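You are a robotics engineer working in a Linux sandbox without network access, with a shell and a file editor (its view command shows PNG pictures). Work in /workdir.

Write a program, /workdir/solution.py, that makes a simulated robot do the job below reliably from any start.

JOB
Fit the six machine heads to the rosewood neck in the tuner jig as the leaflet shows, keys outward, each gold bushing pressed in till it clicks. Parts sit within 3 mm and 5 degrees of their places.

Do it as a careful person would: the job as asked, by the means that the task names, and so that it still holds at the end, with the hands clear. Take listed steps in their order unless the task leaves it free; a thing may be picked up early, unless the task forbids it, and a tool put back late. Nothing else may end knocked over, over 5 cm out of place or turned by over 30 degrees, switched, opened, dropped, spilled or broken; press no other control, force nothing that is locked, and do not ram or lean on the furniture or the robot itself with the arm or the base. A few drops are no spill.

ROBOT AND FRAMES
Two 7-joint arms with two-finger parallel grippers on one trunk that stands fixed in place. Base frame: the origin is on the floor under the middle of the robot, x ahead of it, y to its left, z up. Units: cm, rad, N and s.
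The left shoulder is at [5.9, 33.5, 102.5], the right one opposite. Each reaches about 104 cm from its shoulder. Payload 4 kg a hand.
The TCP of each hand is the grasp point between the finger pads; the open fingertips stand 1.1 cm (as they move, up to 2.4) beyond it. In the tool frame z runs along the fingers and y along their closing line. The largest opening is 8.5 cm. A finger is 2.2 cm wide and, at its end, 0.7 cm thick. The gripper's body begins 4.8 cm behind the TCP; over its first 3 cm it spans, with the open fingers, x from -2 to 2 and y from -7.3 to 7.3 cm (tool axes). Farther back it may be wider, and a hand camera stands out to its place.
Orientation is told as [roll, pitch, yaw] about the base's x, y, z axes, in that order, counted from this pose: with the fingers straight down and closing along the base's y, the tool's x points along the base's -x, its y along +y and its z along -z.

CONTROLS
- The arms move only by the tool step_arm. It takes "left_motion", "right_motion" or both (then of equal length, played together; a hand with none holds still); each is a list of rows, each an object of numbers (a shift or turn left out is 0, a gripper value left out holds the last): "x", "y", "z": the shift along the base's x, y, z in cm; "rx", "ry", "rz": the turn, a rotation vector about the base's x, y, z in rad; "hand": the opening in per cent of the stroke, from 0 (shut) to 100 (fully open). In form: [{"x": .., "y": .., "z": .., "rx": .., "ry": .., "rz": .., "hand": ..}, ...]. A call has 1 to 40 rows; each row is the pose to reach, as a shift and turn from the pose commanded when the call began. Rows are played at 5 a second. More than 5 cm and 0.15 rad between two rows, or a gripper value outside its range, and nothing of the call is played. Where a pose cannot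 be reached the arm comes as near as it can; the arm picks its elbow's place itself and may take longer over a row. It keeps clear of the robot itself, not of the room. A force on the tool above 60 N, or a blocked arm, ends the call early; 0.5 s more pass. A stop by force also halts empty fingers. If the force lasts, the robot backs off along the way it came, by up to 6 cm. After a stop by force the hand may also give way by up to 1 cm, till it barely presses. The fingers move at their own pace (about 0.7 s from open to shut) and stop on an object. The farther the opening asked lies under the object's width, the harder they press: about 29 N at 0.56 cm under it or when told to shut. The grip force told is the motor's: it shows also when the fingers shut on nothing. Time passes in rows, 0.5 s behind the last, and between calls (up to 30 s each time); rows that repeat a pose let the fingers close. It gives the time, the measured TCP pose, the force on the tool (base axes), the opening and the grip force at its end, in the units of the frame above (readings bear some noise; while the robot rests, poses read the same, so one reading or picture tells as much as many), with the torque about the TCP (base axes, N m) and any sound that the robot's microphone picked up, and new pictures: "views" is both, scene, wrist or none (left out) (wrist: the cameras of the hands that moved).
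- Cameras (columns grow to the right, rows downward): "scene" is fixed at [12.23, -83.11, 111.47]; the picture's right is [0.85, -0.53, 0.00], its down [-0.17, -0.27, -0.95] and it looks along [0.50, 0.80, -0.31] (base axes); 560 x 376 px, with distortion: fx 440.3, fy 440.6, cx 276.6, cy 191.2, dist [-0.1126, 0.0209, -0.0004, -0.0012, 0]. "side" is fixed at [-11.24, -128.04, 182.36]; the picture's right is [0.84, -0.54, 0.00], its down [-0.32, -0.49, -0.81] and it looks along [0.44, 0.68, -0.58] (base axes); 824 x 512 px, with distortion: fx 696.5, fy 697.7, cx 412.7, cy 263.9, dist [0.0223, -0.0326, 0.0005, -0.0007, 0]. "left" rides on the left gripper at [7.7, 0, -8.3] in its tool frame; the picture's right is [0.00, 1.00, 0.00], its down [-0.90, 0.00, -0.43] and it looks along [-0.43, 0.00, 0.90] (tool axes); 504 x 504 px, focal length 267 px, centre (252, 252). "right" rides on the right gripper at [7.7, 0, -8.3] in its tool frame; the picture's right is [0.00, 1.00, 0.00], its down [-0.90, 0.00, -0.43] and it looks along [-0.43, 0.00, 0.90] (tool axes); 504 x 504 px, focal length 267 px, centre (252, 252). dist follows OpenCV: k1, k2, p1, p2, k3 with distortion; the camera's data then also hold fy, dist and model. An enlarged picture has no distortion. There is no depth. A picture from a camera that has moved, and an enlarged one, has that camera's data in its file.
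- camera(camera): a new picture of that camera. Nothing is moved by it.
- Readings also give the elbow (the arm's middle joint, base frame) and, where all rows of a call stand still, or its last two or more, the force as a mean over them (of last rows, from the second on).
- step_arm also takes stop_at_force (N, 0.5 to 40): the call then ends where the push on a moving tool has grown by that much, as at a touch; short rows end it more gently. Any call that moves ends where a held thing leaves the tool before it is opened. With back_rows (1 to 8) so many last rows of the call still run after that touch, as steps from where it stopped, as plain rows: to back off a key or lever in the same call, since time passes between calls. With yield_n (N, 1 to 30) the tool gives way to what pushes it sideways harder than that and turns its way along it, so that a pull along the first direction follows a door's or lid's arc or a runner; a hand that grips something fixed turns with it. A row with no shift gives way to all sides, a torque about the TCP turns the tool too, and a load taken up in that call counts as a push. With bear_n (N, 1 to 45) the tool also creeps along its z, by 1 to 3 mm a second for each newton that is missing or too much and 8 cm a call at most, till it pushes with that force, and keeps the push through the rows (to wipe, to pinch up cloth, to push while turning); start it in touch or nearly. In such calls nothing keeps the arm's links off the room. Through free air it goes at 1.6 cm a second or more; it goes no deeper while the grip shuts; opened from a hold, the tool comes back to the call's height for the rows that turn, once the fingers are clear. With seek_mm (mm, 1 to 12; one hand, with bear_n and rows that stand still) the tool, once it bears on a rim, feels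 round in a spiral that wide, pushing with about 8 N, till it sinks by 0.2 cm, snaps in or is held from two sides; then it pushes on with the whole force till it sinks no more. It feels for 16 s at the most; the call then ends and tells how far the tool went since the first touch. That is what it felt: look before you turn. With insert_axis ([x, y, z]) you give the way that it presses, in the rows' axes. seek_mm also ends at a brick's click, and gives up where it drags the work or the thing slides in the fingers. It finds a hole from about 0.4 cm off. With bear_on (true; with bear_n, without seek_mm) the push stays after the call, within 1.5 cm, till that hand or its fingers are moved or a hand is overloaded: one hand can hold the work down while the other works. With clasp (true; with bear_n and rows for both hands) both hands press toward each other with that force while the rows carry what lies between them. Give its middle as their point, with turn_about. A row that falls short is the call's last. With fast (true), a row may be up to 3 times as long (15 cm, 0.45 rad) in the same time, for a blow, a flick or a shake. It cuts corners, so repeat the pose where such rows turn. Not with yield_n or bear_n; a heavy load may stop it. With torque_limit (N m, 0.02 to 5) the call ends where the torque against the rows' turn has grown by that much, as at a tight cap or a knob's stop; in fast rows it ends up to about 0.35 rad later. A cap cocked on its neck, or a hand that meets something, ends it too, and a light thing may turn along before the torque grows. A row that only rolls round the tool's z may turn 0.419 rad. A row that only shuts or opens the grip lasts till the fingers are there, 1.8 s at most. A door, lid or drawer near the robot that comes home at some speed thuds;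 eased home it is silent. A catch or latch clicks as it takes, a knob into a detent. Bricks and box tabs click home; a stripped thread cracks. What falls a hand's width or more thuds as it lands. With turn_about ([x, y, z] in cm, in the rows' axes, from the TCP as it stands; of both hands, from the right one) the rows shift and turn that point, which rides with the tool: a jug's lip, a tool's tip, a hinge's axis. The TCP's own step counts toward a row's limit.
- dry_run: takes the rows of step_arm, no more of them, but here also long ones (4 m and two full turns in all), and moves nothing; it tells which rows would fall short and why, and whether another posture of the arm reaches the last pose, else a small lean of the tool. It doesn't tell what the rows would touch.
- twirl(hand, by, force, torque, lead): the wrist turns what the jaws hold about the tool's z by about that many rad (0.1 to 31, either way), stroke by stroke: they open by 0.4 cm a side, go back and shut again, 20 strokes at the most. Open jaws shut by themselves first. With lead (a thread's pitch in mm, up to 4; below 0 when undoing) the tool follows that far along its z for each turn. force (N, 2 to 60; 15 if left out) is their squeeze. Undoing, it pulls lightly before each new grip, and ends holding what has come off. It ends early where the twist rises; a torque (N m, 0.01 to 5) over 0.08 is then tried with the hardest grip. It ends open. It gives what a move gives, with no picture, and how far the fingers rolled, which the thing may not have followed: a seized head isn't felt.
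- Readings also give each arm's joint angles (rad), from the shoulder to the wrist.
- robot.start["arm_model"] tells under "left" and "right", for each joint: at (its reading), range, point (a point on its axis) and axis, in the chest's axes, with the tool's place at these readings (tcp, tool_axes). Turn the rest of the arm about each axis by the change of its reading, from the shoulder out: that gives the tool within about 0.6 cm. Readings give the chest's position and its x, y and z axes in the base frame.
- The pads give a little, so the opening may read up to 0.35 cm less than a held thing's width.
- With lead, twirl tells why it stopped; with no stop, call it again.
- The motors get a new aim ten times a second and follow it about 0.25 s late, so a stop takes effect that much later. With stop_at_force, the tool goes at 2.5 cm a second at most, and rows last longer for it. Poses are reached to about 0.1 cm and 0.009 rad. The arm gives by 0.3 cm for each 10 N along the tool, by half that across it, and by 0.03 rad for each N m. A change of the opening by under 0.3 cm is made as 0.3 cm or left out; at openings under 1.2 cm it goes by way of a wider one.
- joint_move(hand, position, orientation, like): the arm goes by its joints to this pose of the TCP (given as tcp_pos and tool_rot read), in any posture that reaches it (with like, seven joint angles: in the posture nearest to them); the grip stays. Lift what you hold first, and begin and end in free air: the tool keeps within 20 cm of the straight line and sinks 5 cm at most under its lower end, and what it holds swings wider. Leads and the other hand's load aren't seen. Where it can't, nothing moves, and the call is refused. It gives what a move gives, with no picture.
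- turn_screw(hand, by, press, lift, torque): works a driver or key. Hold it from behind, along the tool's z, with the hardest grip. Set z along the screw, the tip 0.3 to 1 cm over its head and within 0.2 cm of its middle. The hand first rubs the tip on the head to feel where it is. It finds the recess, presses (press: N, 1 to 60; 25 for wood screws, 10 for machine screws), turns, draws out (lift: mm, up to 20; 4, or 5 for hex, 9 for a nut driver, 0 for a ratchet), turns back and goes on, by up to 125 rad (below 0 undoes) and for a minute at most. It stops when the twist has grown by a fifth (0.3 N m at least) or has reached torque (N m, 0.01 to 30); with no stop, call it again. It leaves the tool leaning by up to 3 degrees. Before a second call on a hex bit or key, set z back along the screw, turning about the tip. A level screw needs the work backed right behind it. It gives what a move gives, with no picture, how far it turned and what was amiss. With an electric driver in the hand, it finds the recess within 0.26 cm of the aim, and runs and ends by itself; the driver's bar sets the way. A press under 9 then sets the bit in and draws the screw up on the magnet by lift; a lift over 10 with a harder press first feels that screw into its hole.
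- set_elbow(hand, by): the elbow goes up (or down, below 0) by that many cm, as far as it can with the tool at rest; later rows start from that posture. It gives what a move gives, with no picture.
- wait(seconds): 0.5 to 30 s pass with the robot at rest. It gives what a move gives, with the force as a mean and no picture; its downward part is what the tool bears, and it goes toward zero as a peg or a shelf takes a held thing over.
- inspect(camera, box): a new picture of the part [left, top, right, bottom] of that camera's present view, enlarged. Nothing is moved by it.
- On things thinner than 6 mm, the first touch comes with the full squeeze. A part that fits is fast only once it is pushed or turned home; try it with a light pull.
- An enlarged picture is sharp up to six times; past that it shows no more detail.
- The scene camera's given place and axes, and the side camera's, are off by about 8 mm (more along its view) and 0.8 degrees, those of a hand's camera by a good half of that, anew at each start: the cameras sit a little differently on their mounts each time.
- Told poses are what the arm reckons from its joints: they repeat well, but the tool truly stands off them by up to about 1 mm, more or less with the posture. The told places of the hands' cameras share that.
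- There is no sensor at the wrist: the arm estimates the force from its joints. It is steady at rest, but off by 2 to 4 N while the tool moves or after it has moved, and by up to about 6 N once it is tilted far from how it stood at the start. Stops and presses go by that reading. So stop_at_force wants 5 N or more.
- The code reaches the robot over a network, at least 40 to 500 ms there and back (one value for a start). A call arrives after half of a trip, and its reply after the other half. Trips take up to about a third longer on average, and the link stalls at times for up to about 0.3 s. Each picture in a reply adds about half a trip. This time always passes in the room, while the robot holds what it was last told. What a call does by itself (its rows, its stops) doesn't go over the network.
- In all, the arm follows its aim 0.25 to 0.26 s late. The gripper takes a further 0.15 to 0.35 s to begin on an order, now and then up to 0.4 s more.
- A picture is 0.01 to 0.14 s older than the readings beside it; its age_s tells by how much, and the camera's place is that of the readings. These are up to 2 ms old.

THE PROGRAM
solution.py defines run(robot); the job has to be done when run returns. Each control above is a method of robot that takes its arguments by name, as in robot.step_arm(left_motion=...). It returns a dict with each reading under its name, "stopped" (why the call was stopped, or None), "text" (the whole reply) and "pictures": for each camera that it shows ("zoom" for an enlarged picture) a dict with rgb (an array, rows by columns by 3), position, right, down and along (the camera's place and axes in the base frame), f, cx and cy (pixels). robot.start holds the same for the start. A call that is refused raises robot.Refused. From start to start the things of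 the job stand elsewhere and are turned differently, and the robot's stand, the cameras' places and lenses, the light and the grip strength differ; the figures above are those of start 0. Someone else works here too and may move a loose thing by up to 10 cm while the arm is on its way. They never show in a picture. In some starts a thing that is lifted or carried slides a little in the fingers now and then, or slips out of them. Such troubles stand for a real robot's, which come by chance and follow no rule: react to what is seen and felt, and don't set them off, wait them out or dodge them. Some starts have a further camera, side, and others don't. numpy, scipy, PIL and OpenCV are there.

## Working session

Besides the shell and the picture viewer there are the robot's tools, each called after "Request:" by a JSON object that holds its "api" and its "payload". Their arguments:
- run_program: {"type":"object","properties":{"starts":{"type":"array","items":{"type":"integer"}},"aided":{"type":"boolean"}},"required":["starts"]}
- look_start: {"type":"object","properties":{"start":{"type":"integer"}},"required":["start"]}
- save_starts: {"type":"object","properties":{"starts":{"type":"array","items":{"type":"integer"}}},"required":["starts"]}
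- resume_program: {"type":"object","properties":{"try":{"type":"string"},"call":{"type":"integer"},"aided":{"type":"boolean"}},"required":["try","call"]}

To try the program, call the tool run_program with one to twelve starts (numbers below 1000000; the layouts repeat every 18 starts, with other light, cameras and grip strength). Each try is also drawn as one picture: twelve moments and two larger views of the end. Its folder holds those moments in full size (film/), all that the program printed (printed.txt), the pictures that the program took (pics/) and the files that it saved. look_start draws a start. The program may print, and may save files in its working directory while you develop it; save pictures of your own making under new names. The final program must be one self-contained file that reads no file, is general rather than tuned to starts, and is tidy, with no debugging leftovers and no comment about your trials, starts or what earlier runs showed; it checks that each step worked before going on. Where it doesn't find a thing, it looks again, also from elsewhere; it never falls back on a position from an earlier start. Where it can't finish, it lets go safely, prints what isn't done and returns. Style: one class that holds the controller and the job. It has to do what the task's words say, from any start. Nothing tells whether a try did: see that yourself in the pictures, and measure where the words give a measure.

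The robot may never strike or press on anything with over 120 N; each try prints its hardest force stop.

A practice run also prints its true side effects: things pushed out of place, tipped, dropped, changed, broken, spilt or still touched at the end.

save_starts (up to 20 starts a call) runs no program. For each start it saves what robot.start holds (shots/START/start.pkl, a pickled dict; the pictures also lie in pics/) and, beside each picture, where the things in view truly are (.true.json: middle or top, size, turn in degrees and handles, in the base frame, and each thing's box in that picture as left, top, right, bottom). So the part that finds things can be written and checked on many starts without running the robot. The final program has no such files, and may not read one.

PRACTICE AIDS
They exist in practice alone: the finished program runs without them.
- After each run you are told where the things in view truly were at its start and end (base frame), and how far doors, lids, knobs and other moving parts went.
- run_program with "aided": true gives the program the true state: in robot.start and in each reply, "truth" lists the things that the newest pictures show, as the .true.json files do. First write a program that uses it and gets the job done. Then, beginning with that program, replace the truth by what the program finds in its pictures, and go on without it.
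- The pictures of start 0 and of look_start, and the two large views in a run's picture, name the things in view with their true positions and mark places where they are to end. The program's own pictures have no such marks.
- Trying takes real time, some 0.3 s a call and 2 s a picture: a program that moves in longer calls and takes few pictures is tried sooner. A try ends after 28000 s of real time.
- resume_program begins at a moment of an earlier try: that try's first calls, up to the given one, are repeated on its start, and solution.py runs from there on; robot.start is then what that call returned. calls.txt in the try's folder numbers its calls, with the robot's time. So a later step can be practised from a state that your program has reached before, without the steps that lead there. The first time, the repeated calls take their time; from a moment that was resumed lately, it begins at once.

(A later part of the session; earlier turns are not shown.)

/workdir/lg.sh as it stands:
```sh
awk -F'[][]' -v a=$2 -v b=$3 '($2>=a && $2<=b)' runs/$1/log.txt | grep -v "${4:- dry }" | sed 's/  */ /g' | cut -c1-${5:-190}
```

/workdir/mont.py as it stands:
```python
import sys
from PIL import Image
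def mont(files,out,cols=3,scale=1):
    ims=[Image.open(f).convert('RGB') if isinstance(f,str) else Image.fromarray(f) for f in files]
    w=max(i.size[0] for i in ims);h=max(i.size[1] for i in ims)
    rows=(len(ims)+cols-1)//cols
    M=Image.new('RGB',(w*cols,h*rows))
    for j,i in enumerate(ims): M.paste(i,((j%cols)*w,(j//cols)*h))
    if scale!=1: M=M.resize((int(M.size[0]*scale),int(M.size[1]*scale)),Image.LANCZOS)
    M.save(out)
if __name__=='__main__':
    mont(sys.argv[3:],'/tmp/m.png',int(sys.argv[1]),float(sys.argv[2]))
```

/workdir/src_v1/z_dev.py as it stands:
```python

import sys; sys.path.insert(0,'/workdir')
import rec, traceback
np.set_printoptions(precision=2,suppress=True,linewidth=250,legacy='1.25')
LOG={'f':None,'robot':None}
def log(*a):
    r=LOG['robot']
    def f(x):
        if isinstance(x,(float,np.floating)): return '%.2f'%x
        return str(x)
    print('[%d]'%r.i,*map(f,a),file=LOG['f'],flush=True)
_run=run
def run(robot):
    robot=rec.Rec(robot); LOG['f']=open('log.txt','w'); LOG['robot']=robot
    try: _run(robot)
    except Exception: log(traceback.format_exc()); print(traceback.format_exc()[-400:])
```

```bash
cd /workdir; sed -n 361,720p src/d_job.py; cat src/z_dev.py; cat build.py
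```

```text
            raise RuntimeError(f"there is no way to grip a {thing['name']}")
        return best[1]

    def pick(self, thing, pose, grip):
        """Check from just above that the part is still there, and take it."""
        opening, tool = opening_for(thing), pose @ grip
        lowest = place(tool, gripper_skin(thing["width"], opening))[:, 2].min()
        self.travel(LEFT, raised(tool, max(self.table + 6.2 - lowest, 2)), opening)
        view = self.look(place(pose, thing["middle"]), 4.5)
        moved, share = fit(thing, pose, [view], 0.5, (0.5, 0.5, 0.02, 0.005, 0.005, 0.05))
        log("hover", moved[:3, 3] - pose[:3, 3], share)  #DBG
        if share < 0.45:
            raise RuntimeError(f"a {thing['name']} has been moved")
        pivot = np.mean(thing["span"]) * UP
        self.shift(LEFT, frame(place(moved, pivot) - place(pose, pivot)) @ tool)
        if abs(self.set_opening(LEFT, 0) - thing["width"]) > 0.22:
            raise RuntimeError(f"the fingers did not close on a {thing['name']}")
        in_tool = inverse(self.tool(LEFT)) @ moved
        self.held = (thing, frame((0, -place(in_tool, pivot)[1], 0)) @ in_tool)

    def tool_for(self, target):
        """The tool's pose that has the held part at the target."""
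        return target @ inverse(self.held[1])

    def release(self):
        thing, self.held = self.held[0], None
        self.set_opening(LEFT, opening_for(thing))
        self.move(LEFT, [raised(self.aim[LEFT], 3)], step=1.0)

    def set_down(self, target):
        """Put the held part at rest on the board."""
        thing = self.held[0]
        self.travel(LEFT, self.tool_for(raised(target, 3)))
        self.examine_held()
        self.shift(LEFT, self.tool_for(raised(target, 1)))
        self.lower(LEFT, [self.tool_for(target)], 6)
        self.release()
        self.loose.insert(0, (thing, target))

    def seat_head(self, seat):
        """Lower the held head into its pocket, and let go only when it is on the floor."""
        self.travel(LEFT, self.tool_for(raised(self.head_place(seat), 4.5)))
        for attempt in range(8):
            self.shift(LEFT, self.tool_for(raised(self.head_place(seat), 1.6)))
            self.examine_held()
            if not self.refit_jig([self.without_held(self.look(self.jig[:3, 3], 9.0))]):
                self.locate_jig()
                self.travel(LEFT, self.tool_for(raised(self.head_place(seat), 4.5)))
                continue
            target = self.head_place(seat)
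            goal = self.tool_for(frame(probing(attempt)) @ target)
            short = self.lower(LEFT, [raised(goal, 0.9), raised(goal, -0.1)], 10)
            log("seat", attempt, self.tool(LEFT)[:3, 3] - goal[:3, 3])  #DBG
            if short < 0.38:
                head = self.examine_held()
                log("seated", head[:3, 3] - target[:3, 3], turn_between(target, head) / DEG)  #DBG
                if distance(head, target) < 0.35 and tilt_of(head) < 5 * DEG:
                    self.release()
                    self.seated.add(seat)
                    return
        raise RuntimeError("a machine head does not go into its pocket")

    def thread_bushing(self, seat, target):
        """Lower the held bushing over its post, and let go only when it is well down.

        It is first held a little aside, where the camera sees both it and the post's tip.
        """
        post = self.head_place(seat)
        depth, spin = target[2, 3] - post[2, 3], yaw_of(target)

        def over(height, offset=(0, 0, 0)):
            return self.tool_for(flat(post[:3, 3] + height * UP + offset, spin))

        sight = place(over(0), CAMERA_AT) - place(post, BUSHING_TOP * UP)
        forward = flat((0, 0, 0), attitude(LEFT, over(0))[2])[:3, 0]
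        aside = 2.3 * sight / sight[2] * (1, 1, 0) - 2.1 * forward
        self.travel(LEFT, over(POST_TOP + 1.8, aside))
        for attempt in range(8):
            self.shift(LEFT, over(POST_TOP + 0.9, aside))
            self.examine_held()
            view = self.look(place(post, POST_TOP * UP), 5.0)
            post = self.measure_post(self.without_held(view), seat)
            offset = probing(attempt)
            self.shift(LEFT, over(POST_TOP + 0.5, offset))
            short = self.lower(LEFT, [over(POST_TOP - 0.6, offset)], 10)
            log("thread", attempt, short)  #DBG
            if short < 0.3:
                short = self.lower(LEFT, [over(depth, offset)], 8)
                log("threaded", short)  #DBG
                if short < 0.5:
                    self.release()
                    return
            self.move(LEFT, [over(POST_TOP + 0.7, offset)], step=1.0)
        raise RuntimeError("a bushing does not go onto its post")

    def measure_post(self, view, seat):
        """Where the head in this seat stands, by the tip of its post."""
        covers = [(BUSHING["solids"], self.bushing_place(other)) for other in self.pressed]
        start = self.head_place(seat)
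        post, share = fit(POST, start, [hiding(view, covers)], 0.35,
                          (0.3, 0.3, 0.02, 0.002, 0.002, 0.002))
        log("post", post[:3, 3] - start[:3, 3], share)  #DBG
        if share < 0.4:
            raise RuntimeError("a post is not where it was")
        return post

    def press_bushing(self, seat):
        """Press the bushing on this post home, with the fingertips astride the post."""
        start = self.bushing_place(seat)
        top = place(start, BUSHING_TOP * UP)
        heading = bearing(LEFT, top)
        tools = np.array([with_corner_at(tool_pose(top, heading, lean), 0.9, top)
                          for lean in np.arange(10, 36, 2.5) * DEG])
        tool = tools[np.argmin(strain(LEFT, tools) + lean_of(tools))]
        inward = -flat(top, heading)[:3, 0]
        self.travel(LEFT, raised(tool, 2.4), 2.6)
        for force in (28, 34, 40):
            bushing, share = fit(BUSHING, raised(start, 0.1), [self.look(top, 4.0)], 0.4, ON_POST)
            log("on post", bushing[:3, 3] - start[:3, 3], share)  #DBG
            if share < 0.5:
                raise RuntimeError("a bushing is not on its post")
            tool = with_corner_at(tool, 0.9, np.r_[bushing[:2, 3], top[2]])
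            self.shift(LEFT, raised(tool, 0.6), 1.6)
            self.set_opening(LEFT, 0.9)
            self.move(LEFT, [frame(0.9 * inward - 5 * UP) @ tool], step=0.15, touch=force,
                      bearing_on=True)
            clicked = re.search(r"heard:.*(snap|click)", self.reading["text"])
            height = self.tool(LEFT)[2, 3] - tool[2, 3]
            log("press", force, bool(clicked), height, self.opening(LEFT))  #DBG
            self.set_opening(LEFT, 2.6)
            self.move(LEFT, [raised(tool, 2.4)], step=1.0)
            if clicked or (force == 40 and abs(height) < 0.15):
                self.pressed.add(seat)
                return
        raise RuntimeError("a bushing does not click")

    def choose(self, thing):
        """The plan for the first loose part of this kind that is found again and can be gripped."""
        if not any(other is thing for other, _ in self.loose):
            self.survey()
        for _ in range(sum(other is thing for other, _ in self.loose)):
            pose = self.loose.pop([other is thing for other, _ in self.loose].index(True))[1]
            try:
                pose = self.examine(thing, pose)
                self.unwind()
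                return self.plan(thing, pose)
            except RuntimeError as trouble:
                log("SKIP", trouble)  #DBG
                if not self.just_surveyed:
                    raise
                print("Passing over a part:", trouble)
                self.loose.append((thing, pose))
        raise RuntimeError(f"no {thing['name']} was found that can be gripped")

    def bring(self, thing):
        """Take the next loose part of this kind one step nearer to its place."""
        pose, grip, target, seat = self.choose(thing)
        self.just_surveyed = False
        self.pick(thing, pose, grip)
        self.detours = self.detours + 1 if seat is None else 0
        if seat is None:
            self.set_down(target)
        elif thing is HEAD:
            self.seat_head(seat)
        else:
            self.thread_bushing(seat, target)
            self.press_bushing(seat)

    # ------------------------------------------------------------ handling the neck

    def measure_neck(self, view, slack, start):
        neck, share = fit(NECK, start, [view], 0.7, slack, (0, NECK_BALANCE, 0))
        log("neck", neck[:3, 3], neck[:3, 3] - start[:3, 3], turn_between(start, neck) / DEG, share)  #DBG
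        if share < 0.5:
            raise RuntimeError("the neck is not where it should be")
        self.neck = neck

    def take_neck(self):
        """Grip the neck at its balance point with the right hand and lift it above the posts."""
        holes, self.neck_moved = place(self.neck, HEADSTOCK * UP), True
        self.measure_neck(self.look_from(overhead(holes, 22), holes, 9.0), SLIDING, self.neck)
        balance = np.array([0, NECK_BALANCE, 0.4])
        grips = [with_corner_at(tool_pose(balance, np.pi / 2, lean), NECK_WIDTH,
                                balance + (0, -np.sign(lean) * 0.6, 0))
                 for lean in np.array([15, 25, 5, -15]) * DEG]
        ends = np.array([self.neck, raised(self.jig, BODY_HEIGHT)])
        grip = min(grips, key=lambda grip: max(strain(RIGHT, ends @ grip).max(), 1.0))
        self.travel(RIGHT, raised(self.neck @ grip, 5), 7.2)
        self.measure_neck(self.look(holes, 9.0), SLIDING, self.neck)
        self.shift(RIGHT, self.neck @ grip)
        if abs(self.set_opening(RIGHT, 0) - NECK_WIDTH) > 0.4:
            raise RuntimeError("the fingers did not close on the neck")
        self.neck_in_hand = inverse(self.tool(RIGHT)) @ self.neck
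        rise = self.jig[2, 3] + POST_TOP + 1.5 - self.neck[2, 3]
        if not self.move(RIGHT, [raised(self.aim[RIGHT], rise)], step=1.0):
            raise RuntimeError("the neck could not be lifted")

    def put_neck_back(self):
        home = self.neck_home @ inverse(self.neck_in_hand)
        self.move(RIGHT, self.route(self.aim[RIGHT], raised(home, 2)), step=1.5)
        self.lower(RIGHT, [home], 8)
        self.neck, self.neck_in_hand = self.neck_home, None
        self.set_opening(RIGHT, 7.2)
        self.park(RIGHT)

    def lay_neck(self):
        """Lower the neck over the six posts and into the cradle."""
        self.take_neck()
        tips = place(self.jig, POST_TOP * UP)
        if not self.refit_jig([self.look_from(overhead(tips, 20), tips, 8.5)]):
            raise RuntimeError("the jig is not where it was")

        def take_to(height, offset=(0, 0, 0), **options):
            """Move the neck to this height over the jig; gives how far above that it stays."""
            target = frame(height * UP + offset) @ self.jig
            goal = target @ inverse(self.neck_in_hand)
            self.move(RIGHT, [goal], **options)
            if abs(self.opening(RIGHT) - NECK_WIDTH) > 0.5:
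                raise RuntimeError("the neck has left the fingers")
            self.measure_neck(self.look(tips, 8.5), IN_GRIP, self.tool(RIGHT) @ self.neck_in_hand)
            log("neck off", self.neck[:3, 3] - target[:3, 3], turn_between(target, self.neck) / DEG, self.tool(RIGHT)[2, 3] - goal[2, 3])  #DBG
            return max(self.neck[2, 3] - target[2, 3], self.tool(RIGHT)[2, 3] - goal[2, 3])

        for attempt in range(6):
            for height in (POST_TOP + 1.5, POST_TOP + 0.6):
                take_to(height, step=1.5)
                self.neck_in_hand = inverse(self.tool(RIGHT)) @ self.neck
            if all(take_to(height, probing(attempt), step=0.3, touch=10, bearing_on=True) < 0.4
                   for height in (POST_TOP - 1.0, BODY_HEIGHT)):
                break
        else:
            raise RuntimeError("the neck does not go over the posts")
        self.neck_in_hand = None
        self.set_opening(RIGHT, 7.2)
        self.park(RIGHT)
        laid = raised(self.jig, BODY_HEIGHT)
        self.measure_neck(self.look(tips, 8.5), IN_GRIP, laid)
        if distance(self.neck, laid) > 0.4 or abs(yaw_of(self.neck) - yaw_of(laid)) > 1.2 * DEG:
            raise RuntimeError("the neck does not lie in its place")
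        self.neck_laid = True

    # ------------------------------------------------------------ the leaflet's steps

    def check_heads(self):
        """Look which pockets hold a head as they should."""
        views = self.locate_jig()
        self.seated = set()
        for seat in ALL_SEATS:
            target = self.head_place(seat)
            head, share = fit(HEAD, target, views, 0.4)
            turn = np.linalg.norm(turn_between(target, head))
            log("check", seat, head[:3, 3] - target[:3, 3], turn_between(target, head) / DEG, share)  #DBG
            if share > 0.55 and distance(head, target) < 0.33 and turn < 7 * DEG:
                self.seated.add(seat)

    def check_bushings(self):
        """Look which posts bear a bushing, and press those that have not clicked."""
        views = self.locate_jig()
        for seat in sorted(ALL_SEATS):
            target = self.bushing_place(seat)
            bushing, share = fit(BUSHING, target, views, 0.4, ON_POST)
            log("check", seat, bushing[:3, 3] - target[:3, 3], share)  #DBG
            if share < 0.5 or distance(bushing, target) > 0.5:
                self.pressed.discard(seat)
            elif seat not in self.pressed:
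                self.press_bushing(seat)

    def free_hands(self):
        """Put down what the hands still hold, and take them up and away."""
        if self.held and self.opening(LEFT) > 0.3:
            thing, in_tool = self.held
            pose = self.tool(LEFT) @ in_tool
            target = resting(thing, levelled(pose) if tilt_of(pose) < 0.7 else pose, self.free_spot())
            self.move(LEFT, self.route(self.aim[LEFT], raised(self.tool_for(target), 3)), step=2.5)
            self.lower(LEFT, [self.tool_for(target)], 6)
        self.held = None
        if self.neck_in_hand is not None and self.opening(RIGHT) > NECK_WIDTH - 0.5:
            self.put_neck_back()
        self.neck_in_hand = None
        for hand in (RIGHT, LEFT):
            if distance(self.aim[hand], PARKED[hand]) > 1:
                self.set_opening(hand, max(self.opening(hand), 1.0) + 1.4)
                self.park(hand)

    def take_stock(self):
        """See afresh how far the job has come and where the loose things lie."""
        if self.board is None:
            self.calibrate()
        elif self.neck_laid:
            self.check_bushings()
        elif self.neck_moved:
            self.survey()
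            if distance(self.neck, self.jig) < 11:
                self.take_neck()
                self.put_neck_back()
            self.neck_moved = False
        if self.board is not None and not self.neck_laid:
            self.check_heads()
        if self.pressed != ALL_SEATS:
            self.survey()

    def next_step(self):
        checkpoint(self)  #DBG
        if self.seated != ALL_SEATS:
            self.bring(HEAD)
        elif not self.neck_laid:
            self.check_heads()
            if self.seated == ALL_SEATS:
                self.lay_neck()
        elif self.pressed != ALL_SEATS:
            self.bring(BUSHING)
        else:
            self.check_bushings()
            self.finished = self.pressed == ALL_SEATS

    def work(self):
        """Take step after step, till the job is done or many in a row have brought nothing."""
        troubled, best, in_vain = True, 0, 0
        troubled = not restore(self)  #DBG
        while not self.finished and in_vain < 14:
            try:
                if troubled:
                    self.free_hands()
                    self.take_stock()
                troubled = False
                self.next_step()
            except (RuntimeError, self.robot.Refused) as trouble:
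                print("Looking afresh:", trouble)
                log("TROUBLE", trouble)  #DBG
                troubled, self.detours = True, 0
            progress = len(self.seated) + self.neck_laid + len(self.pressed)
            best, in_vain = max(best, progress), 0 if progress > best else in_vain + 1
        self.free_hands()
        if self.finished:
            print("Done: six machine heads are fitted and six bushings pressed in.")
        else:
            print(f"Not done: {len(ALL_SEATS - self.seated)} machine heads are not in their pockets,",
                  f"the neck is {'laid' if self.neck_laid else 'not laid'},",
                  f"{len(ALL_SEATS - self.pressed)} bushings are not pressed in.")


def probing(attempt):
    """No offset for the first two attempts at a fit, then small ones all round."""
    angle = 2.4 * attempt
    return 0.09 * (attempt > 1) * np.array([np.cos(angle), np.sin(angle), 0])


def run(robot):
    TunerFitter(robot).work()

import sys,os,pickle; sys.path.insert(0,'/workdir')
import rec, traceback
np.set_printoptions(precision=2,suppress=True,linewidth=250,legacy='1.25')
LOG={'f':None,'robot':None}
def log(*a):
    r=LOG['robot']
    def f(x):
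        if isinstance(x,(float,np.floating)): return '%.2f'%x
        return str(x)
    print('[%d]'%r.i,*map(f,a),file=LOG['f'],flush=True)
def truth(reply,point):
    if point is None or not reply.get('truth'): return
    near=[t for t in reply['truth'] if 'centre' in t and np.linalg.norm(np.array(t['centre'])-point)<3.2]
    if near: log('   truth',[(t['name'][:6],t['centre'],t.get('tilt'),t.get('turn',t.get('yaw'))) for t in near])
def checkpoint(job):
    if not isinstance(LOG['robot'],rec.Rec): return
    st={k:v for k,v in job.__dict__.items() if k!='robot'}
    st['reading']={k:v for k,v in st['reading'].items() if k!='pictures'}
    st['loose']=[(t['name'],p) for t,p in st['loose']]
    pickle.dump(st,open('state_%d.pkl'%LOG['robot'].i,'wb')); log('CHECKPOINT',sorted(job.seated),job.neck_laid,sorted(job.pressed))
def restore(job):
    if job.robot.start['time_s']==0: return False
    st=pickle.load(open(open('/workdir/resume.txt').read().strip(),'rb'))
    st['loose']=[({HEAD['name']:HEAD,BUSHING['name']:BUSHING}[n],p) for n,p in st['loose']]
    job.__dict__.update(st); return True
_run=run
def run(robot):
    robot=rec.Rec(robot); LOG['f']=open('log.txt','w'); LOG['robot']=robot
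    open('source.py','w').write(open('/workdir/devsol.py').read())
    try: _run(robot)
    except Exception: log(traceback.format_exc()); print(traceback.format_exc()[-400:])
import sys,re
dev=len(sys.argv)<2
s=''.join(open('/workdir/src/'+f).read() for f in('a_geometry.py','b_vision.py','c_planning.py','d_job.py'))
if dev:
    s+=open('/workdir/src/z_dev.py').read()
    open('/workdir/devsol.py','w').write(s)
else:
    s=''.join(l for l in s.splitlines(True) if '#DBG' not in l)
open('/workdir/solution.py','w').write(s)
print(len(s.splitlines()),'lines')
```

```bash
cd /workdir; ./lg.sh 015_start11 140 200 "dry|truth" 190; ls runs/015_start8 | head -40; ls runs/015_start8/pics | head -5
```

```text
[140] truth [('machin', [69.7, 27.9, 76.9], 0, 106.0), ('tuner ', [68.5, 30.5, 74.9], 0, -90.0)]
[141] move left [69.9 27.61 86.43] [ 0.09 0.01 -0.03] [-0.03 -0.02 -0.11] [0.0, -0.4, -0.3] 8.48 []
[142] truth [('machin', [69.7, 27.9, 76.9], 0, 106.0), ('tuner ', [68.5, 30.5, 74.9], 0, -90.0)]
[142] examined machine head [71.14 28.32 74.92] 0.35 -163.58 0.87
[142] option 0 1.52 [71.23 28.24 79.17] -43.58 7.50 -> [70.6 2.67 79.69] -59.96 7.50 [0.48] 0.04 1.00
[143] dry every row is in reach
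[144] move left [71.23 28.24 82.78] [-0.03 0.04 -0.02] [-0.01 0.16 0.16] [-1.4, -0.3, -2.0] 1.84 []
[145] truth [('machin', [69.7, 27.9, 76.9], 0, 106.0), ('tuner ', [68.5, 30.5, 74.9], 0, -90.0)]
[145] hover [-0.03 -0.02 0. ] 0.89
[146] move left [71.2 28.22 79.18] [0. 0.03 0. ] [0.07 0.08 0.17] [0.2, 0.1, -0.4] 1.84 []
[147] grip left 0 0.60 None [0.4, 0.0, 0.0] []
[148] move left [70.59 2.68 84.21] [ 0.01 -0.08 -0. ] [ 0.02 -0.1 -0.28] [-0.3, -0.4, -1.3] 0.60 []
[149] move left [70.59 2.68 81.31] [0.05 0.01 0.01] [ 0.09 0.01 -0.29] [-1.3, -0.2, -2.0] 0.60 []
[150] truth [('machin', [69.1, 2.8, 79.1], 0, 89.0)]
[150] held [-0.26 -0.18 1.36] [0.16 0.07 0.01] [-0.11 0.38 2.25] 0.73
[151] refit jig [-0.03 -0.04 0. ] 0.09 0.97
[152] move left [70.39 2.58 79.6 ] [ 0.08 -0.05 0.5 ] [-0.06 -0.14 -0.09] [-1.5, 0.3, 6.2] 0.60 []
[152] seat 0 [ 0.08 -0.05 0.4 ]
[153] move left [70.39 2.58 81.3 ] [0. 0.05 0.03] [ 0.09 -0.06 -0.03] [-0.3, 0.8, -2.4] 0.60 []
[154] truth [('machin', [68.9, 2.8, 79.0], 0, 87.0)]
[154] held [-0.32 -0.18 1.35] [-0.03 0.06 0. ] [0.65 0.37 1.19] 0.77
[155] refit jig [0.03 0.03 0. ] -0.02 0.95
[156] move left [70.43 2.57 79.6 ] [ 0.11 -0.03 0.49] [-0.39 0.01 0.15] [-2.6, 0.7, 6.5] 0.60 []
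[156] seat 1 [ 0.11 -0.03 0.39]
[157] move left [70.43 2.57 81.3 ] [-0.01 -0. 0.07] [-0.28 0.06 0.26] [-0.8, -0.4, -2.6] 0.60 []
[158] truth [('machin', [68.9, 2.7, 79.1], 1, 86.0)]
[158] held [-0.35 -0.19 1.34] [-0. 0.03 0. ] [ 0.35 -0.09 0.1 ] 0.75
[159] refit jig [-0.01 0. 0. ] -0.01 0.95
[160] move left [70.43 2.47 79.6 ] [ 0.11 -0.04 0.5 ] [-0.11 -0.06 -0.18] [-1.6, 0.6, 4.6] 0.60 []
[160] seat 2 [ 0.11 -0.04 0.4 ]
[161] move left [70.43 2.56 81.3 ] [0. 0.01 0.01] [ 0.07 -0.04 -0.17] [0.0, -0.4, -1.1] 0.60 []
[162] truth [('machin', [68.9, 2.7, 79.0], 1, 85.0)]
[162] held [-0.34 -0.19 1.35] [ 0.01 -0.01 -0. ] [ 0.44 0.35 -0. ] 0.73
[163] refit jig [-0. 0. 0.] -0.01 0.95
[164] move left [70.46 2.65 79.61] [ 0. -0.03 0.46] [-0. 0.06 -0.16] [-2.2, 0.7, 5.6] 0.60 []
[164] seat 3 [ 0. -0.03 0.36]
[165] move left [70.4 2.58 81.31] [ 0.03 -0.01 0. ] [ 0.1 0.11 -0.16] [-0.9, -0.3, -1.0] 0.60 []
[166] truth [('machin', [68.9, 2.7, 79.0], 1, 85.0)]
[166] held [-0.32 -0.19 1.36] [ 0. -0.01 -0. ] [ 0.12 -0.01 0.12] 0.76
[167] refit jig [ 0.01 -0.02 0. ] 0.02 0.98
[168] move left [70.32 2.56 79.62] [0.04 0. 0.47] [ 0.1 0.1 -0.2] [-2.5, 0.8, 5.2] 0.60 []
[168] seat 4 [0.04 0. 0.37]
[169] move left [70.41 2.57 81.32] [ 0.01 -0.03 0. ] [ 0.23 0.1 -0.08] [-0.4, 0.2, -1.7] 0.60 []
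[170] truth [('machin', [69.0, 2.7, 79.0], 1, 85.0)]
[170] held [-0.32 -0.19 1.36] [ 0.01 -0. -0. ] [-0.03 0.13 -0.12] 0.74
[171] refit jig [-0.01 -0.01 0. ] -0.00 0.98
[172] move left [70.46 2.52 79.62] [0.05 0.03 0.45] [-0.43 0.11 -0.2 ] [-3.1, 0.9, 6.0] 0.60 []
[172] seat 5 [0.05 0.03 0.35]
[173] move left [70.38 2.57 81.32] [-0. 0. 0.01] [-0.25 0.01 -0.17] [-0.7, -0.4, -2.0] 0.60 []
[174] truth [('machin', [68.9, 2.7, 79.0], 2, 85.0)]
[174] held [-0.31 -0.19 1.37] [ 0. -0.02 -0.01] [ 0.48 0.31 -0.36] 0.76
[175] refit jig [-0. -0.01 0. ] 0.00 0.98
[176] move left [70.35 2.67 79.63] [0.09 0. 0.42] [-0.31 -0.26 -0.08] [-1.3, 0.7, 4.1] 0.60 []
[176] seat 6 [0.09 0. 0.32]
[177] move left [70.37 2.58 81.33] [0.06 0.05 0.03] [-0.11 -0.16 -0.08] [-0.5, -0.4, -3.0] 0.60 []
[178] truth [('machin', [69.0, 2.7, 79.0], 3, 85.0)]
[178] held [-0.3 -0.2 1.37] [ 0.01 -0. -0.01] [ 0.39 -0.06 0.09] 0.74
[179] refit jig [0.04 0.02 0. ] -0.01 0.96
[180] move left [70.36 2.54 79.64] [ 0.06 -0.03 0.43] [ 0.19 -0.27 0.03] [-1.7, 1.4, 3.6] 0.60 []
[180] seat 7 [ 0.06 -0.03 0.33]
[180] TROUBLE a machine head does not go into its pocket
[181] move left [68.54 26.76 82.2 ] [-0.03 0.01 -0. ] [-0.1 -0.15 0.06] [-0.6, -0.4, -1.1] 0.60 []
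[182] move left [68.54 26.76 79.2 ] [0.05 0.02 0.06] [-0.05 -0.25 0.08] [-0.6, 0.1, -0.8] 0.60 []
[183] grip left 2.40 2.40 None [-0.3, 0.2, -1.5] []
[184] move left [62.28 27.44 98. ] [-0.06 -0.03 0.07] [ 0. -0.35 0.11] [-1.2, 0.3, -2.4] 2.40 []
[185] park left [ 55.01 29.97 104.98] [0.086, 0.232, 0.019, 1.625, 0.014, 0.981, -0.07]
[186] move left [73.95 11.68 84.44] [-0.02 0.03 0.01] [0.28 0.3 0.22] [-0.9, 1.1, -1.3] 8.53 []
[188] move left [70.17 10.51 83.95] [-0. 0.03 0.07] [0.32 0. 0.14] [0.2, -0.1, -2.7] 8.53 []
[190] move left [72.14 6.85 85.77] [ 0.05 -0.03 -0.01] [ 0.2 -0.05 0.19] [-0.3, -0.5, -0.3] 8.53 []
[191] refit jig [-0.03 0.02 -0. ] 0.08 0.99
[191] check 0 [ 0.06 -0.02 -0.02] [ 0.45 -0.17 -0.31] 0.85
[191] check 1 [ 0.06 -0.08 -0.02] [-0.17 0.26 0.22] 0.86
[191] check 2 [ 0.04 0.05 -0.02] [-0.05 0.41 0.18] 0.87
[191] check 3 [-0.02 -0.07 -0.65] [-5.18 -1.11 -0.03] 0.32
[191] check 4 [-0. -0.04 -0.02] [ 0.04 -0.27 -0.8 ] 0.89
[191] check 5 [ 0.03 0. -0.02] [ 0.17 -0.44 -0.73] 0.89
[192] move left [72.49 1.44 91.16] [-0.04 0.02 -0.01] [0.26 0.01 0.26] [-0.8, 1.2, -2.4] 8.53 []
[194] move left [65.03 8.65 91.2 ] [-0.03 0.06 -0.03] [-0.28 -0.1 0.12] [0.1, -0.1, -3.0] 8.53 []
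[196] move left [73.03 16.15 91.2 ] [ 0. -0.06 0.05] [-0.28 -0.1 0.06] [-0.6, 0.2, -2.6] 8.53 []
[198] move left [65.03 23.65 91.2 ] [0.06 0.07 0.04] [0.29 0. 0.13] [-0.5, 0.3, -1.9] 8.53 []
[200] move left [73.03 31.15 91.2 ] [0.06 0.03 0.08] [0.29 0. 0.13] [-0.5, 0.6, -1.3] 8.53 []
calls.txt
film
film.png
log.txt
pics
printed.txt
rec.pkl
solution.py
source.py
state_115.pkl
state_151.pkl
state_176.pkl
state_205.pkl
state_234.pkl
state_263.pkl
state_292.pkl
state_321.pkl
state_350.pkl
state_37.pkl
state_379.pkl
state_408.pkl
state_437.pkl
state_466.pkl
state_495.pkl
state_524.pkl
state_553.pkl
state_56.pkl
state_75.pkl
state_94.pkl
000_left.json
000_left.png
000_right.json
000_right.png
000_scene.json
```

```bash
cd /workdir; ./lg.sh 015_start8 120 160 "dry" 230; cat t9.py; cat show.py
```

```text
[120] truth [('machin', [68.0, 18.1, 76.9], 0, -42.0)]
[121] move left [66.71 12.47 83.79] [-0. 0.05 -0. ] [ 0.14 0.01 -0.02] [-1.9, 0.6, -1.4] 8.52 []
[122] truth [('machin', [68.0, 18.1, 76.9], 0, -42.0)]
[122] examined machine head [67.09 17.06 74.83] 0.21 48.32 0.79
[122] option 0 2.37 [67. 17.14 79.01] -41.68 -7.50 -> [70.56 1.72 79.48] 90.23 -7.48 [0.48] 0.04 1.00
[124] move left [67. 17.14 82.6 ] [-0.03 -0.03 0.04] [ 0.09 -0.07 0.03] [0.8, -1.2, -0.7] 1.80 []
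[125] truth [('machin', [68.0, 18.1, 76.9], 0, -42.0)]
[125] hover [-0.07 -0.01 0. ] 0.89
[126] move left [66.93 17.14 79.01] [ 0.01 0.02 -0.03] [ 0.17 -0.15 0.02] [-1.2, 0.8, 1.3] 1.76 []
[127] grip left 0 0.60 None [-1.3, 0.8, 1.4] []
[128] move left [70.36 2.57 84.83] [ 0.04 0.02 -0.04] [0.03 0.17 0.03] [-0.9, -1.0, 0.2] 0.00 stopped in row 20 (left hand): the held thing left the tool; the commanded pose is now the []
[128] TROUBLE the left hand was stopped on its way
[129] grip left 2.40 2.40 None [-0.4, -0.8, 0.1] []
[130] move left [63.95 5.68 98. ] [0.01 0.01 0.05] [-0.01 -0.11 0.01] [1.1, -0.4, -0.4] 2.40 []
[131] park left [ 54.94 29.96 105. ] [0.108, 0.232, 0.042, 1.627, 0.014, 0.983, -0.075]
[132] move left [72.36 2.46 85.59] [0.04 0.03 0.03] [-0.08 0.03 -0.17] [0.6, -1.1, -0.2] 8.52 []
[134] move left [68.34 1.4 83.77] [0.06 0.02 0.03] [-0.18 -0.06 0.04] [-1.1, 0.3, -1.3] 8.52 []
[136] move left [70.07 -2.16 84.26] [-0.01 0.06 -0.03] [-0.11 0.1 0.03] [-1.8, -0.6, -0.4] 8.52 []
[137] refit jig [ 0.03 -0.04 0.01] 0.14 0.99
[137] check 0 [0.04 0. 0. ] [-0.25 0.3 0.24] 0.80
[137] check 1 [ 0.02 0.02 -0.03] [-0.53 -0.08 0.41] 0.80
[137] check 2 [-0.02 -0.05 -0.01] [-0.24 0.53 0.31] 0.78
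[137] check 3 [ 0.05 -0.04 -0.45] [-4.65 -0.43 0.64] 0.32
[137] check 4 [ 0.05 0.08 -0.4 ] [ 7.22 0.39 -0.78] 0.33
[137] check 5 [0.03 0.06 0. ] [-0.28 -0.86 -0.36] 0.82
[138] move left [72.04 -3.18 90.93] [0.05 0.02 0.03] [ 0.06 -0.11 0.23] [0.9, -1.7, -0.2] 8.52 []
[140] move left [65.09 3.69 91.03] [ 0.01 0.02 -0.06] [ 0. 0.1 -0.09] [1.0, -2.3, -0.1] 8.52 []
[142] move left [73.09 11.19 91.03] [0.01 0. 0.02] [ 0. 0.1 -0.09] [1.2, -2.2, 0.0] 8.52 []
[144] move left [65.09 18.69 91.03] [-0.04 0.01 0.01] [-0.11 -0. 0.01] [1.9, -2.4, 0.0] 8.52 []
[146] move left [73.09 26.19 91.03] [ 0.04 0.01 -0.04] [ 0. 0.1 -0.04] [1.7, -2.0, 0.5] 8.52 []
[148] move left [65.09 33.69 91.03] [0.02 0.05 0.02] [0. 0. 0.01] [-0.3, -2.6, -0.4] 8.52 []
[150] move left [71.86 41.11 91.07] [-0.03 0.01 0. ] [ 0.13 0.08 -0.22] [0.7, -2.3, 0.3] 8.52 []
[151] found neck [56.65 1.86 73.84] [ 0.01 -0. -3.03] 0.79 0.95
[151] heads [(array([53. , 23.3, 76.1]), 1, 0.87), (array([64.5, 1.1, 76.1]), 137, 0.85)]
[151] bushings [(array([80.8, 31.6, 76.4]), 0.53), (array([58.3, 27.8, 76.1]), 0.49), (array([75.1, 16.1, 75.7]), 0.47), (array([81.6, 21.8, 76.1]), 0.46), (array([73.3, 27.3, 76.1]), 0.45), (array([74.6, 33.3, 76.4]), 0.39)] boar
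[151] CHECKPOINT [0, 1, 2, 5] False []
[152] move left [66.92 5.45 84.91] [ 0.04 -0.06 -0.04] [ 0.05 -0.24 -0.18] [0.7, -1.3, 0.8] 8.52 []
[153] truth [('machin', [63.8, 1.0, 75.6], 135, -1.0)]
[154] move left [62.88 4.75 84.06] [0.01 0.04 0.02] [0.06 0.14 0.15] [0.8, -2.5, 0.8] 8.52 []
[155] truth [('machin', [63.8, 1.0, 75.6], 135, -1.0)]
[156] move left [64.48 0.7 86.22] [ 0.04 0.02 -0.03] [-0.26 -0.07 -0.12] [-0.6, -0.2, 0.5] 8.52 []
[157] truth [('machin', [63.8, 1.0, 75.6], 135, -1.0)]
[157] examined machine head [65.43 2.45 77.01] 135.49 -92.04 0.73
[157] SKIP there is no way to grip a machine head
[158] move left [55.56 28.65 83.85] [0.01 0.06 0.04] [0.08 0.16 0.06] [2.4, -3.0, 2.1] 8.52 []
[159] truth [('machin', [52.8, 23.4, 76.9], 0, 99.0)]
[160] move left [52.04 26.96 84.5 ] [ 0.05 -0.03 0.01] [-0.04 0.09 0.12] [-0.2, -1.4, 0.6] 8.52 []
exec(open('/workdir/t8.py').read().split("if __name__")[0])
s=7
tr,o=loadv(s); mount,jig,neck,board=res[s]
def job():
    J=TunerFitter.__new__(TunerFitter); J.jig=jig; J.neck=neck; J.board=board; J.table=jig[2,3]-JIG_BASE; J.seated=set(); J.pressed=set(); J.held=None; J.aim={LEFT:PARKED[LEFT]}; J.in_reach=lambda *a:True; J.detours=0; J.loose=[]
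    return J
def chain(J,thing,pose):
    out=[]
    for k in range(6):
        try: pose,grip,target,seat=J.plan(thing,pose)
        except RuntimeError as e: return out+['FAIL']
        out.append(desc(pose@grip)+'>'+desc(target@grip)+' L%.1f'%looseness(thing,grip[None])[0])
        if seat is not None: return out
        pose=settle(J,thing,target); J.detours+=1
    return out+['LOOP']
if __name__=='__main__':
  for dz in (-0.15,0,0.15):
    J=job(); J.seated={0,1,2,3,4}
    print(chain(J,HEAD,frame((68.26,21.17,74.98+dz),(78*DEG,0,0))))
  rng=np.random.default_rng(0)
  for k in range(36):
    J=job(); thing=(HEAD,BUSHING)[k%2]
    if thing is BUSHING: J.neck=raised(jig,1.3); J.seated=set(range(6)); J.pressed=set(range(rng.integers(6)))
    else: J.seated=set(range(rng.integers(6)))
    hm=height_map(J.scene(),J.table)
    att=flat((0,0,0),rng.uniform(0,6.3))@frame(turn=[(np.pi/2,0,0),(0,-np.pi/2,0),(2.1,0,0)][k//2%3] if thing is HEAD else [(np.pi/2,0,0),(np.pi,0,0)][k//2%2])
    while True:
        spot=np.array([rng.uniform(51,83),rng.uniform(-3,38),0]); p=resting(thing,att,spot); h=sample(hm,map_cells(hull_of(thing,p)),cv2.INTER_NEAREST)
        if np.ptp(h)<0.05: break
    p=raised(p,h.max())
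    print(thing['name'][0],round(tilt_of(p)/DEG),p[:3,3].round(0),p[:3,2].round(1),chain(J,thing,p))
"""show.py run idx [idx...] : replay and draw the best fits made after those calls"""
import sys,io,numpy as np,cv2,rec,os
from mont import mont
run=sys.argv[1]; want=[int(a) for a in sys.argv[2:]]
G={}; src=open(f'runs/{run}/source.py').read(); exec(src,G)
R=rec.Replay(f'runs/{run}/rec.pkl'); G['LOG'].update(f=io.StringIO(),robot=R); G['print']=lambda *a,**k:None
fit0=G['fit']; got={}
def fit(thing,pose,views,*a,**k):
    r=fit0(thing,pose,views,*a,**k)
    if R.i in want:
        d=got.setdefault(R.i,{'views':views,'fits':{}}); key=(id(thing),tuple((r[0][:2,3]/3).round())) if thing is not G['BUSHING'] else id(thing)
        if key not in d['fits'] or d['fits'][key][2]<r[1]: d['fits'][key]=(thing,r[0],r[1],views)
    if R.i>max(want): raise rec.End
    return r
G['fit']=fit
try: G['run'].__globals__['_run'](R)
except rec.End: pass
except RuntimeError as e: print(e)
ims=[]
for i in want:
    if i not in got:
        ims.append(cv2.resize(list(R.calls[i][2]['pictures'].values())[0]['rgb'],(756,756))); continue
    for k,v in enumerate(got[i]['views'][:3]):
        im=cv2.resize(np.clip(v['rgb'],0,255).astype(np.uint8),None,fx=1.5,fy=1.5,interpolation=cv2.INTER_CUBIC)
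        for thing,pose,su,views in got[i]['fits'].values():
            if su<0.3: continue
            vv=views[min(k,len(views)-1)]
            pts,n,sh=G['outline_in'](vv,thing,pose); px=G['pixels_of'](vv,pts[sh]); fr=G['is_free'](vv,px)
            for (u,w),f in zip(px*1.5,fr): cv2.circle(im,(int(u),int(w)),1,(255,0,0) if f else (0,255,0),-1)
        cv2.putText(im,str(i),(5,25),0,.8,(255,255,0),2); ims.append(im)
cols=min(len(ims),3); mont(ims,'/tmp/m.png',cols,1 if cols<3 else .68)
```

```bash
cd /workdir; python3 show.py 015_start11 145 150 151 158 >/dev/null 2>&1; cp /tmp/m.png /tmp/m1.png; python3 show.py 015_start8 157 > /dev/null 2>&1; cp /tmp/m.png /tmp/m2.png
```

```text
(no output)
```

View /tmp/m1.png

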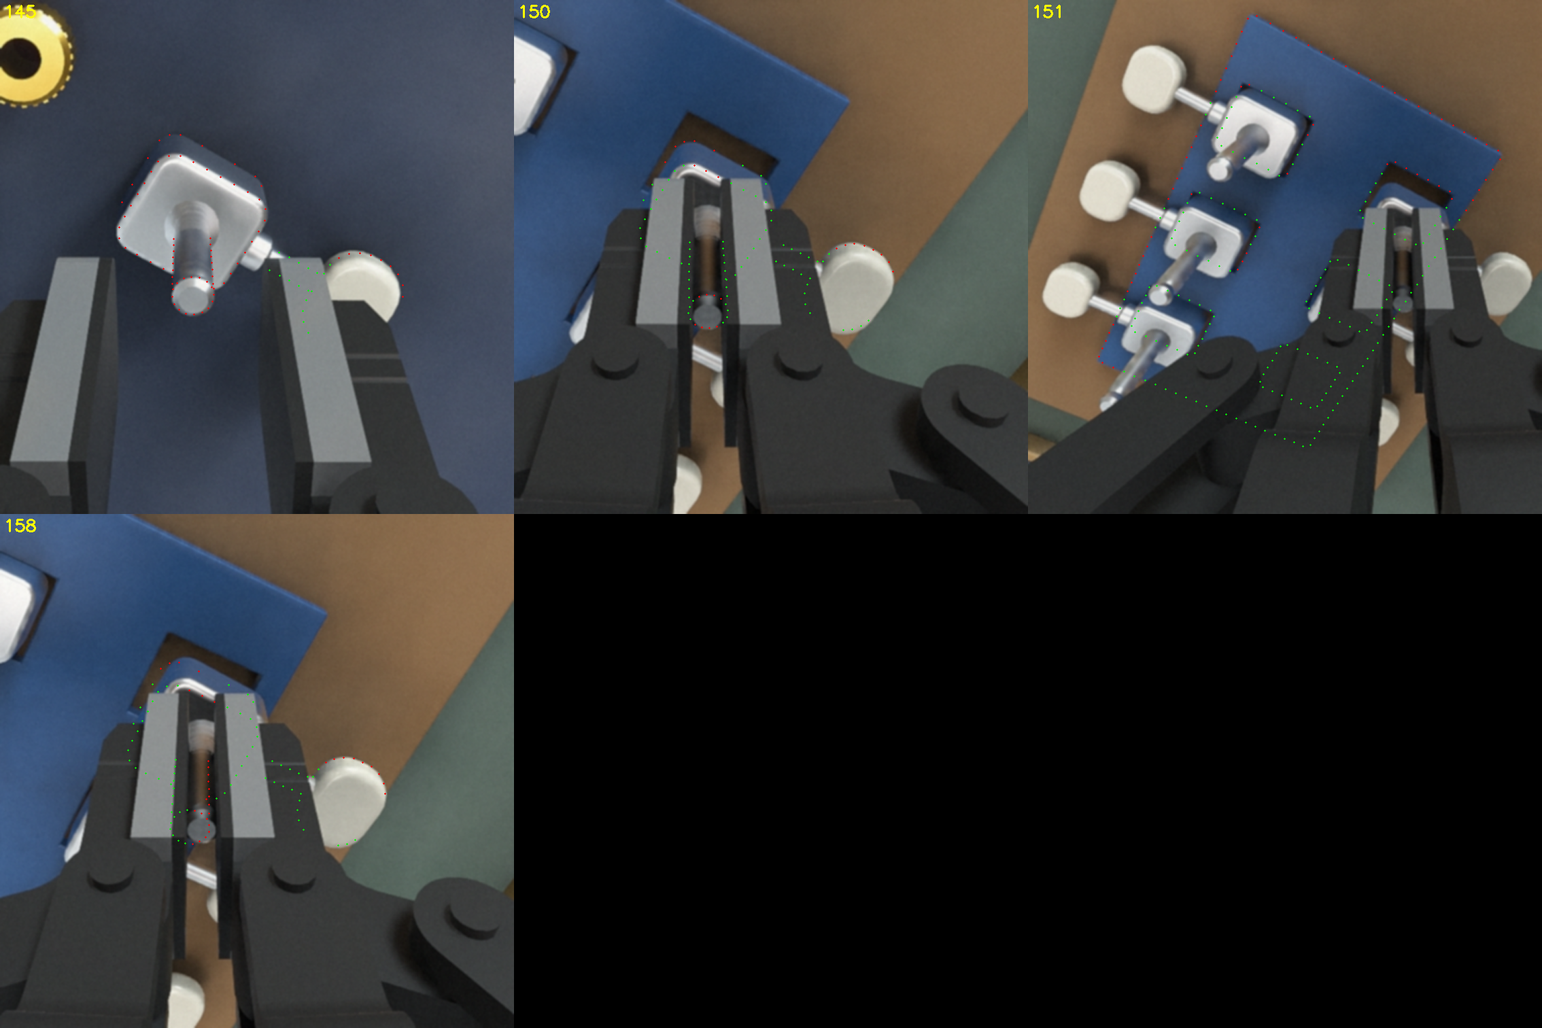

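View /tmp/m2.png

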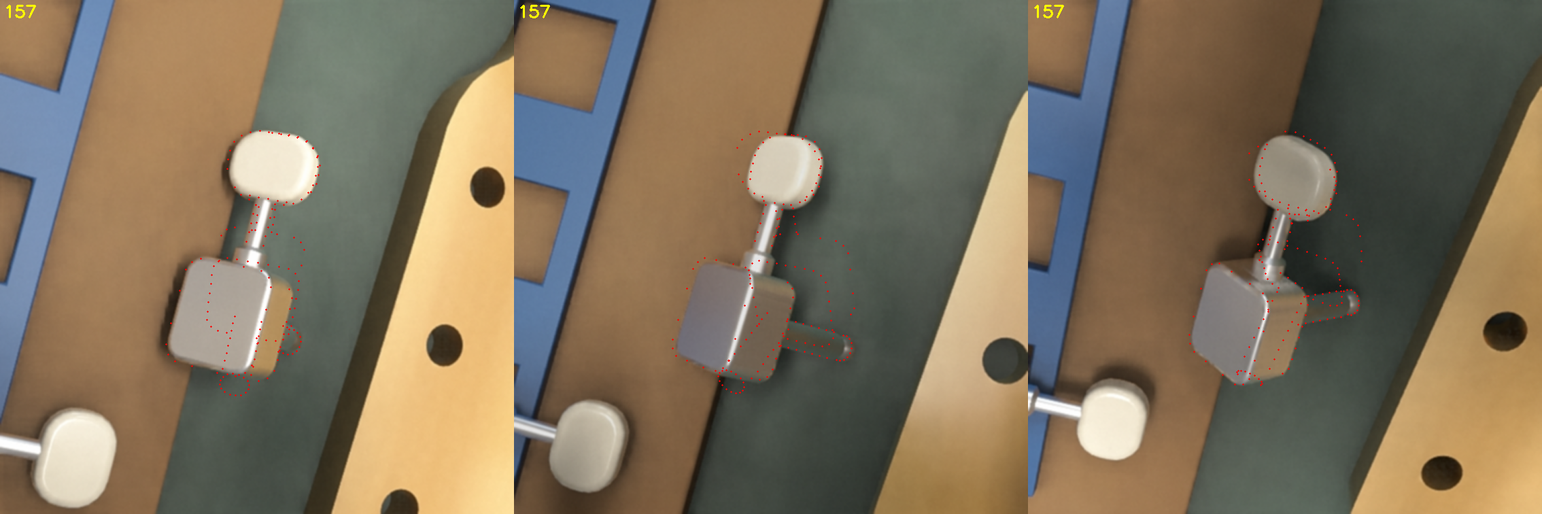

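```bash
cd /workdir; grep -h "held\|calibrated" runs/015_start11/log.txt | grep -v "held thing" | awk 'NR<8 || NR>14' | cut -c1-130 | head -30; for r in runs/014_* runs/015_*; do echo $r $(grep -h "\] held" $r/log.txt | sed 's/\[/ /g; s/\]/ /g' | awk '{s+=$4; q+=$4*$4; n++} END {printf "%.2f %.2f %d", s/n, sqrt(q/n-s*s/n/n), n}') $(grep -h calibrated $r/log.txt | cut -c16-75); done
```

```text
[22] calibrated [-0.04  0.29  0.83] [-0.12 -0.19 -0.16] [73.02  6.79 75.41] 0.07 0.02
[51] held [-0.31 -0.01  1.38] [-0.01  0.01  0.  ] [-0.25 -0.21 -0.01] 0.92
[54] held [-0.29 -0.    1.38] [ 0.02 -0.01  0.  ] [ 0.02  0.04 -0.07] 0.88
[70] held [-0.26  0.01  1.37] [-0.01  0.   -0.  ] [ 0.11 -0.2  -0.12] 0.93
[73] held [-0.26  0.    1.37] [-0.  0.  0.] [ 0.01  0.51 -0.31] 0.93
[89] held [-0.22  0.    1.47] [ 0.02 -0.04 -0.01] [0.04 0.08 0.03] 0.97
[92] held [-0.23  0.    1.48] [-0.    0.01 -0.01] [ 0.23  0.15 -0.11] 0.96
[162] held [-0.34 -0.19  1.35] [ 0.01 -0.01 -0.  ] [ 0.44  0.35 -0.  ] 0.73
[166] held [-0.32 -0.19  1.36] [ 0.   -0.01 -0.  ] [ 0.12 -0.01  0.12] 0.76
[170] held [-0.32 -0.19  1.36] [ 0.01 -0.   -0.  ] [-0.03  0.13 -0.12] 0.74
[174] held [-0.31 -0.19  1.37] [ 0.   -0.02 -0.01] [ 0.48  0.31 -0.36] 0.76
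[178] held [-0.3  -0.2   1.37] [ 0.01 -0.   -0.01] [ 0.39 -0.06  0.09] 0.74
[221] held [-0.29 -0.1   1.31] [ 0.09  0.03 -0.  ] [-0.41 -0.58  0.83] 0.76
[224] held [-0.34 -0.12  1.31] [-0.    0.05 -0.  ] [ 0.04 -0.07  0.82] 0.82
[267] held [-0.57  0.01  1.8 ] [-0.   -0.    0.05] [ 0.37  0.86 -0.03] 0.84
[294] held [-0.56 -0.02  1.8 ] [-0.    0.02  0.04] [ 0.23  0.89 -0.05] 0.86
[321] held [-0.4  -0.02  1.74] [-0.15  0.02  0.04] [ 0.03  0.93 -0.  ] 0.87
[348] held [-0.57 -0.    1.78] [ 0.01 -0.    0.05] [0.4  0.64 0.01] 0.80
[375] held [-0.34 -0.02  1.84] [-0.05  0.02  0.04] [-0.13  1.03  0.  ] 0.84
[403] held [-0.43 -0.01  1.67] [0.01 0.   0.05] [0.25 0.46 0.02] 0.82
runs/014_start1 0.02 0.06 23 [ 0.51 -0.49 -0.12] [ 0.04 0.33 -0.14] [72.96 -3.2 75.35]
runs/014_start10 -0.01 0.02 18 [ 0. -0.16 -0.6 ] [ 0.4 -0.15 0.18] [73.11 11.81 75.31]
runs/014_start3 0.00 0.05 24 [0.23 0.55 0.6 ] [-0.11 -0.2 0. ] [73.01 -8.25 75.34] 0.
runs/014_start6 0.00 0.06 21 [ 0.03 -0.25 0.52] [ 0.13 0.01 -0.01] [73.01 -3.24 75.34]
runs/014_start7 0.06 0.04 20 [-0.2 -0.32 -0.86] [0. 0.43 0.07] [73. 6.77 75.4 ] 0.
runs/014_start9 0.08 0.06 22 [-0.33 -0.16 -0.16] [-0.04 -0.53 0.06] [73.05 -3.27 75.33]
runs/015_start0 0.04 0.03 19 [ 0.03 -0.15 0.82] [-0.19 -0.22 -0.11] [73.01 -3.24 75.37]
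runs/015_start11 -0.07 0.08 26 [-0.04 0.29 0.83] [-0.12 -0.19 -0.16] [73.02 6.79 75.41]
runs/015_start12 0.05 0.04 18 [ 0.27 0.36 -0.35] [-0.21 -0.61 0.13] [72.83 1.79 75.44]
runs/015_start2 -0.01 0.06 18 [-0.43 -0.34 0.21] [ 0.09 0.11 -0.07] [73.01 1.78 75.36]
runs/015_start5 0.01 0.04 18 [ 0.55 -0.31 -0.05] [-0.32 -0.42 0.32] [72.91 -8.23 75.47]
runs/015_start8 -0.05 0.06 10 [ 0.34 -0.19 -0.45] [-0.1 0.1 -0.13] [73.09 1.84 75.23]
```

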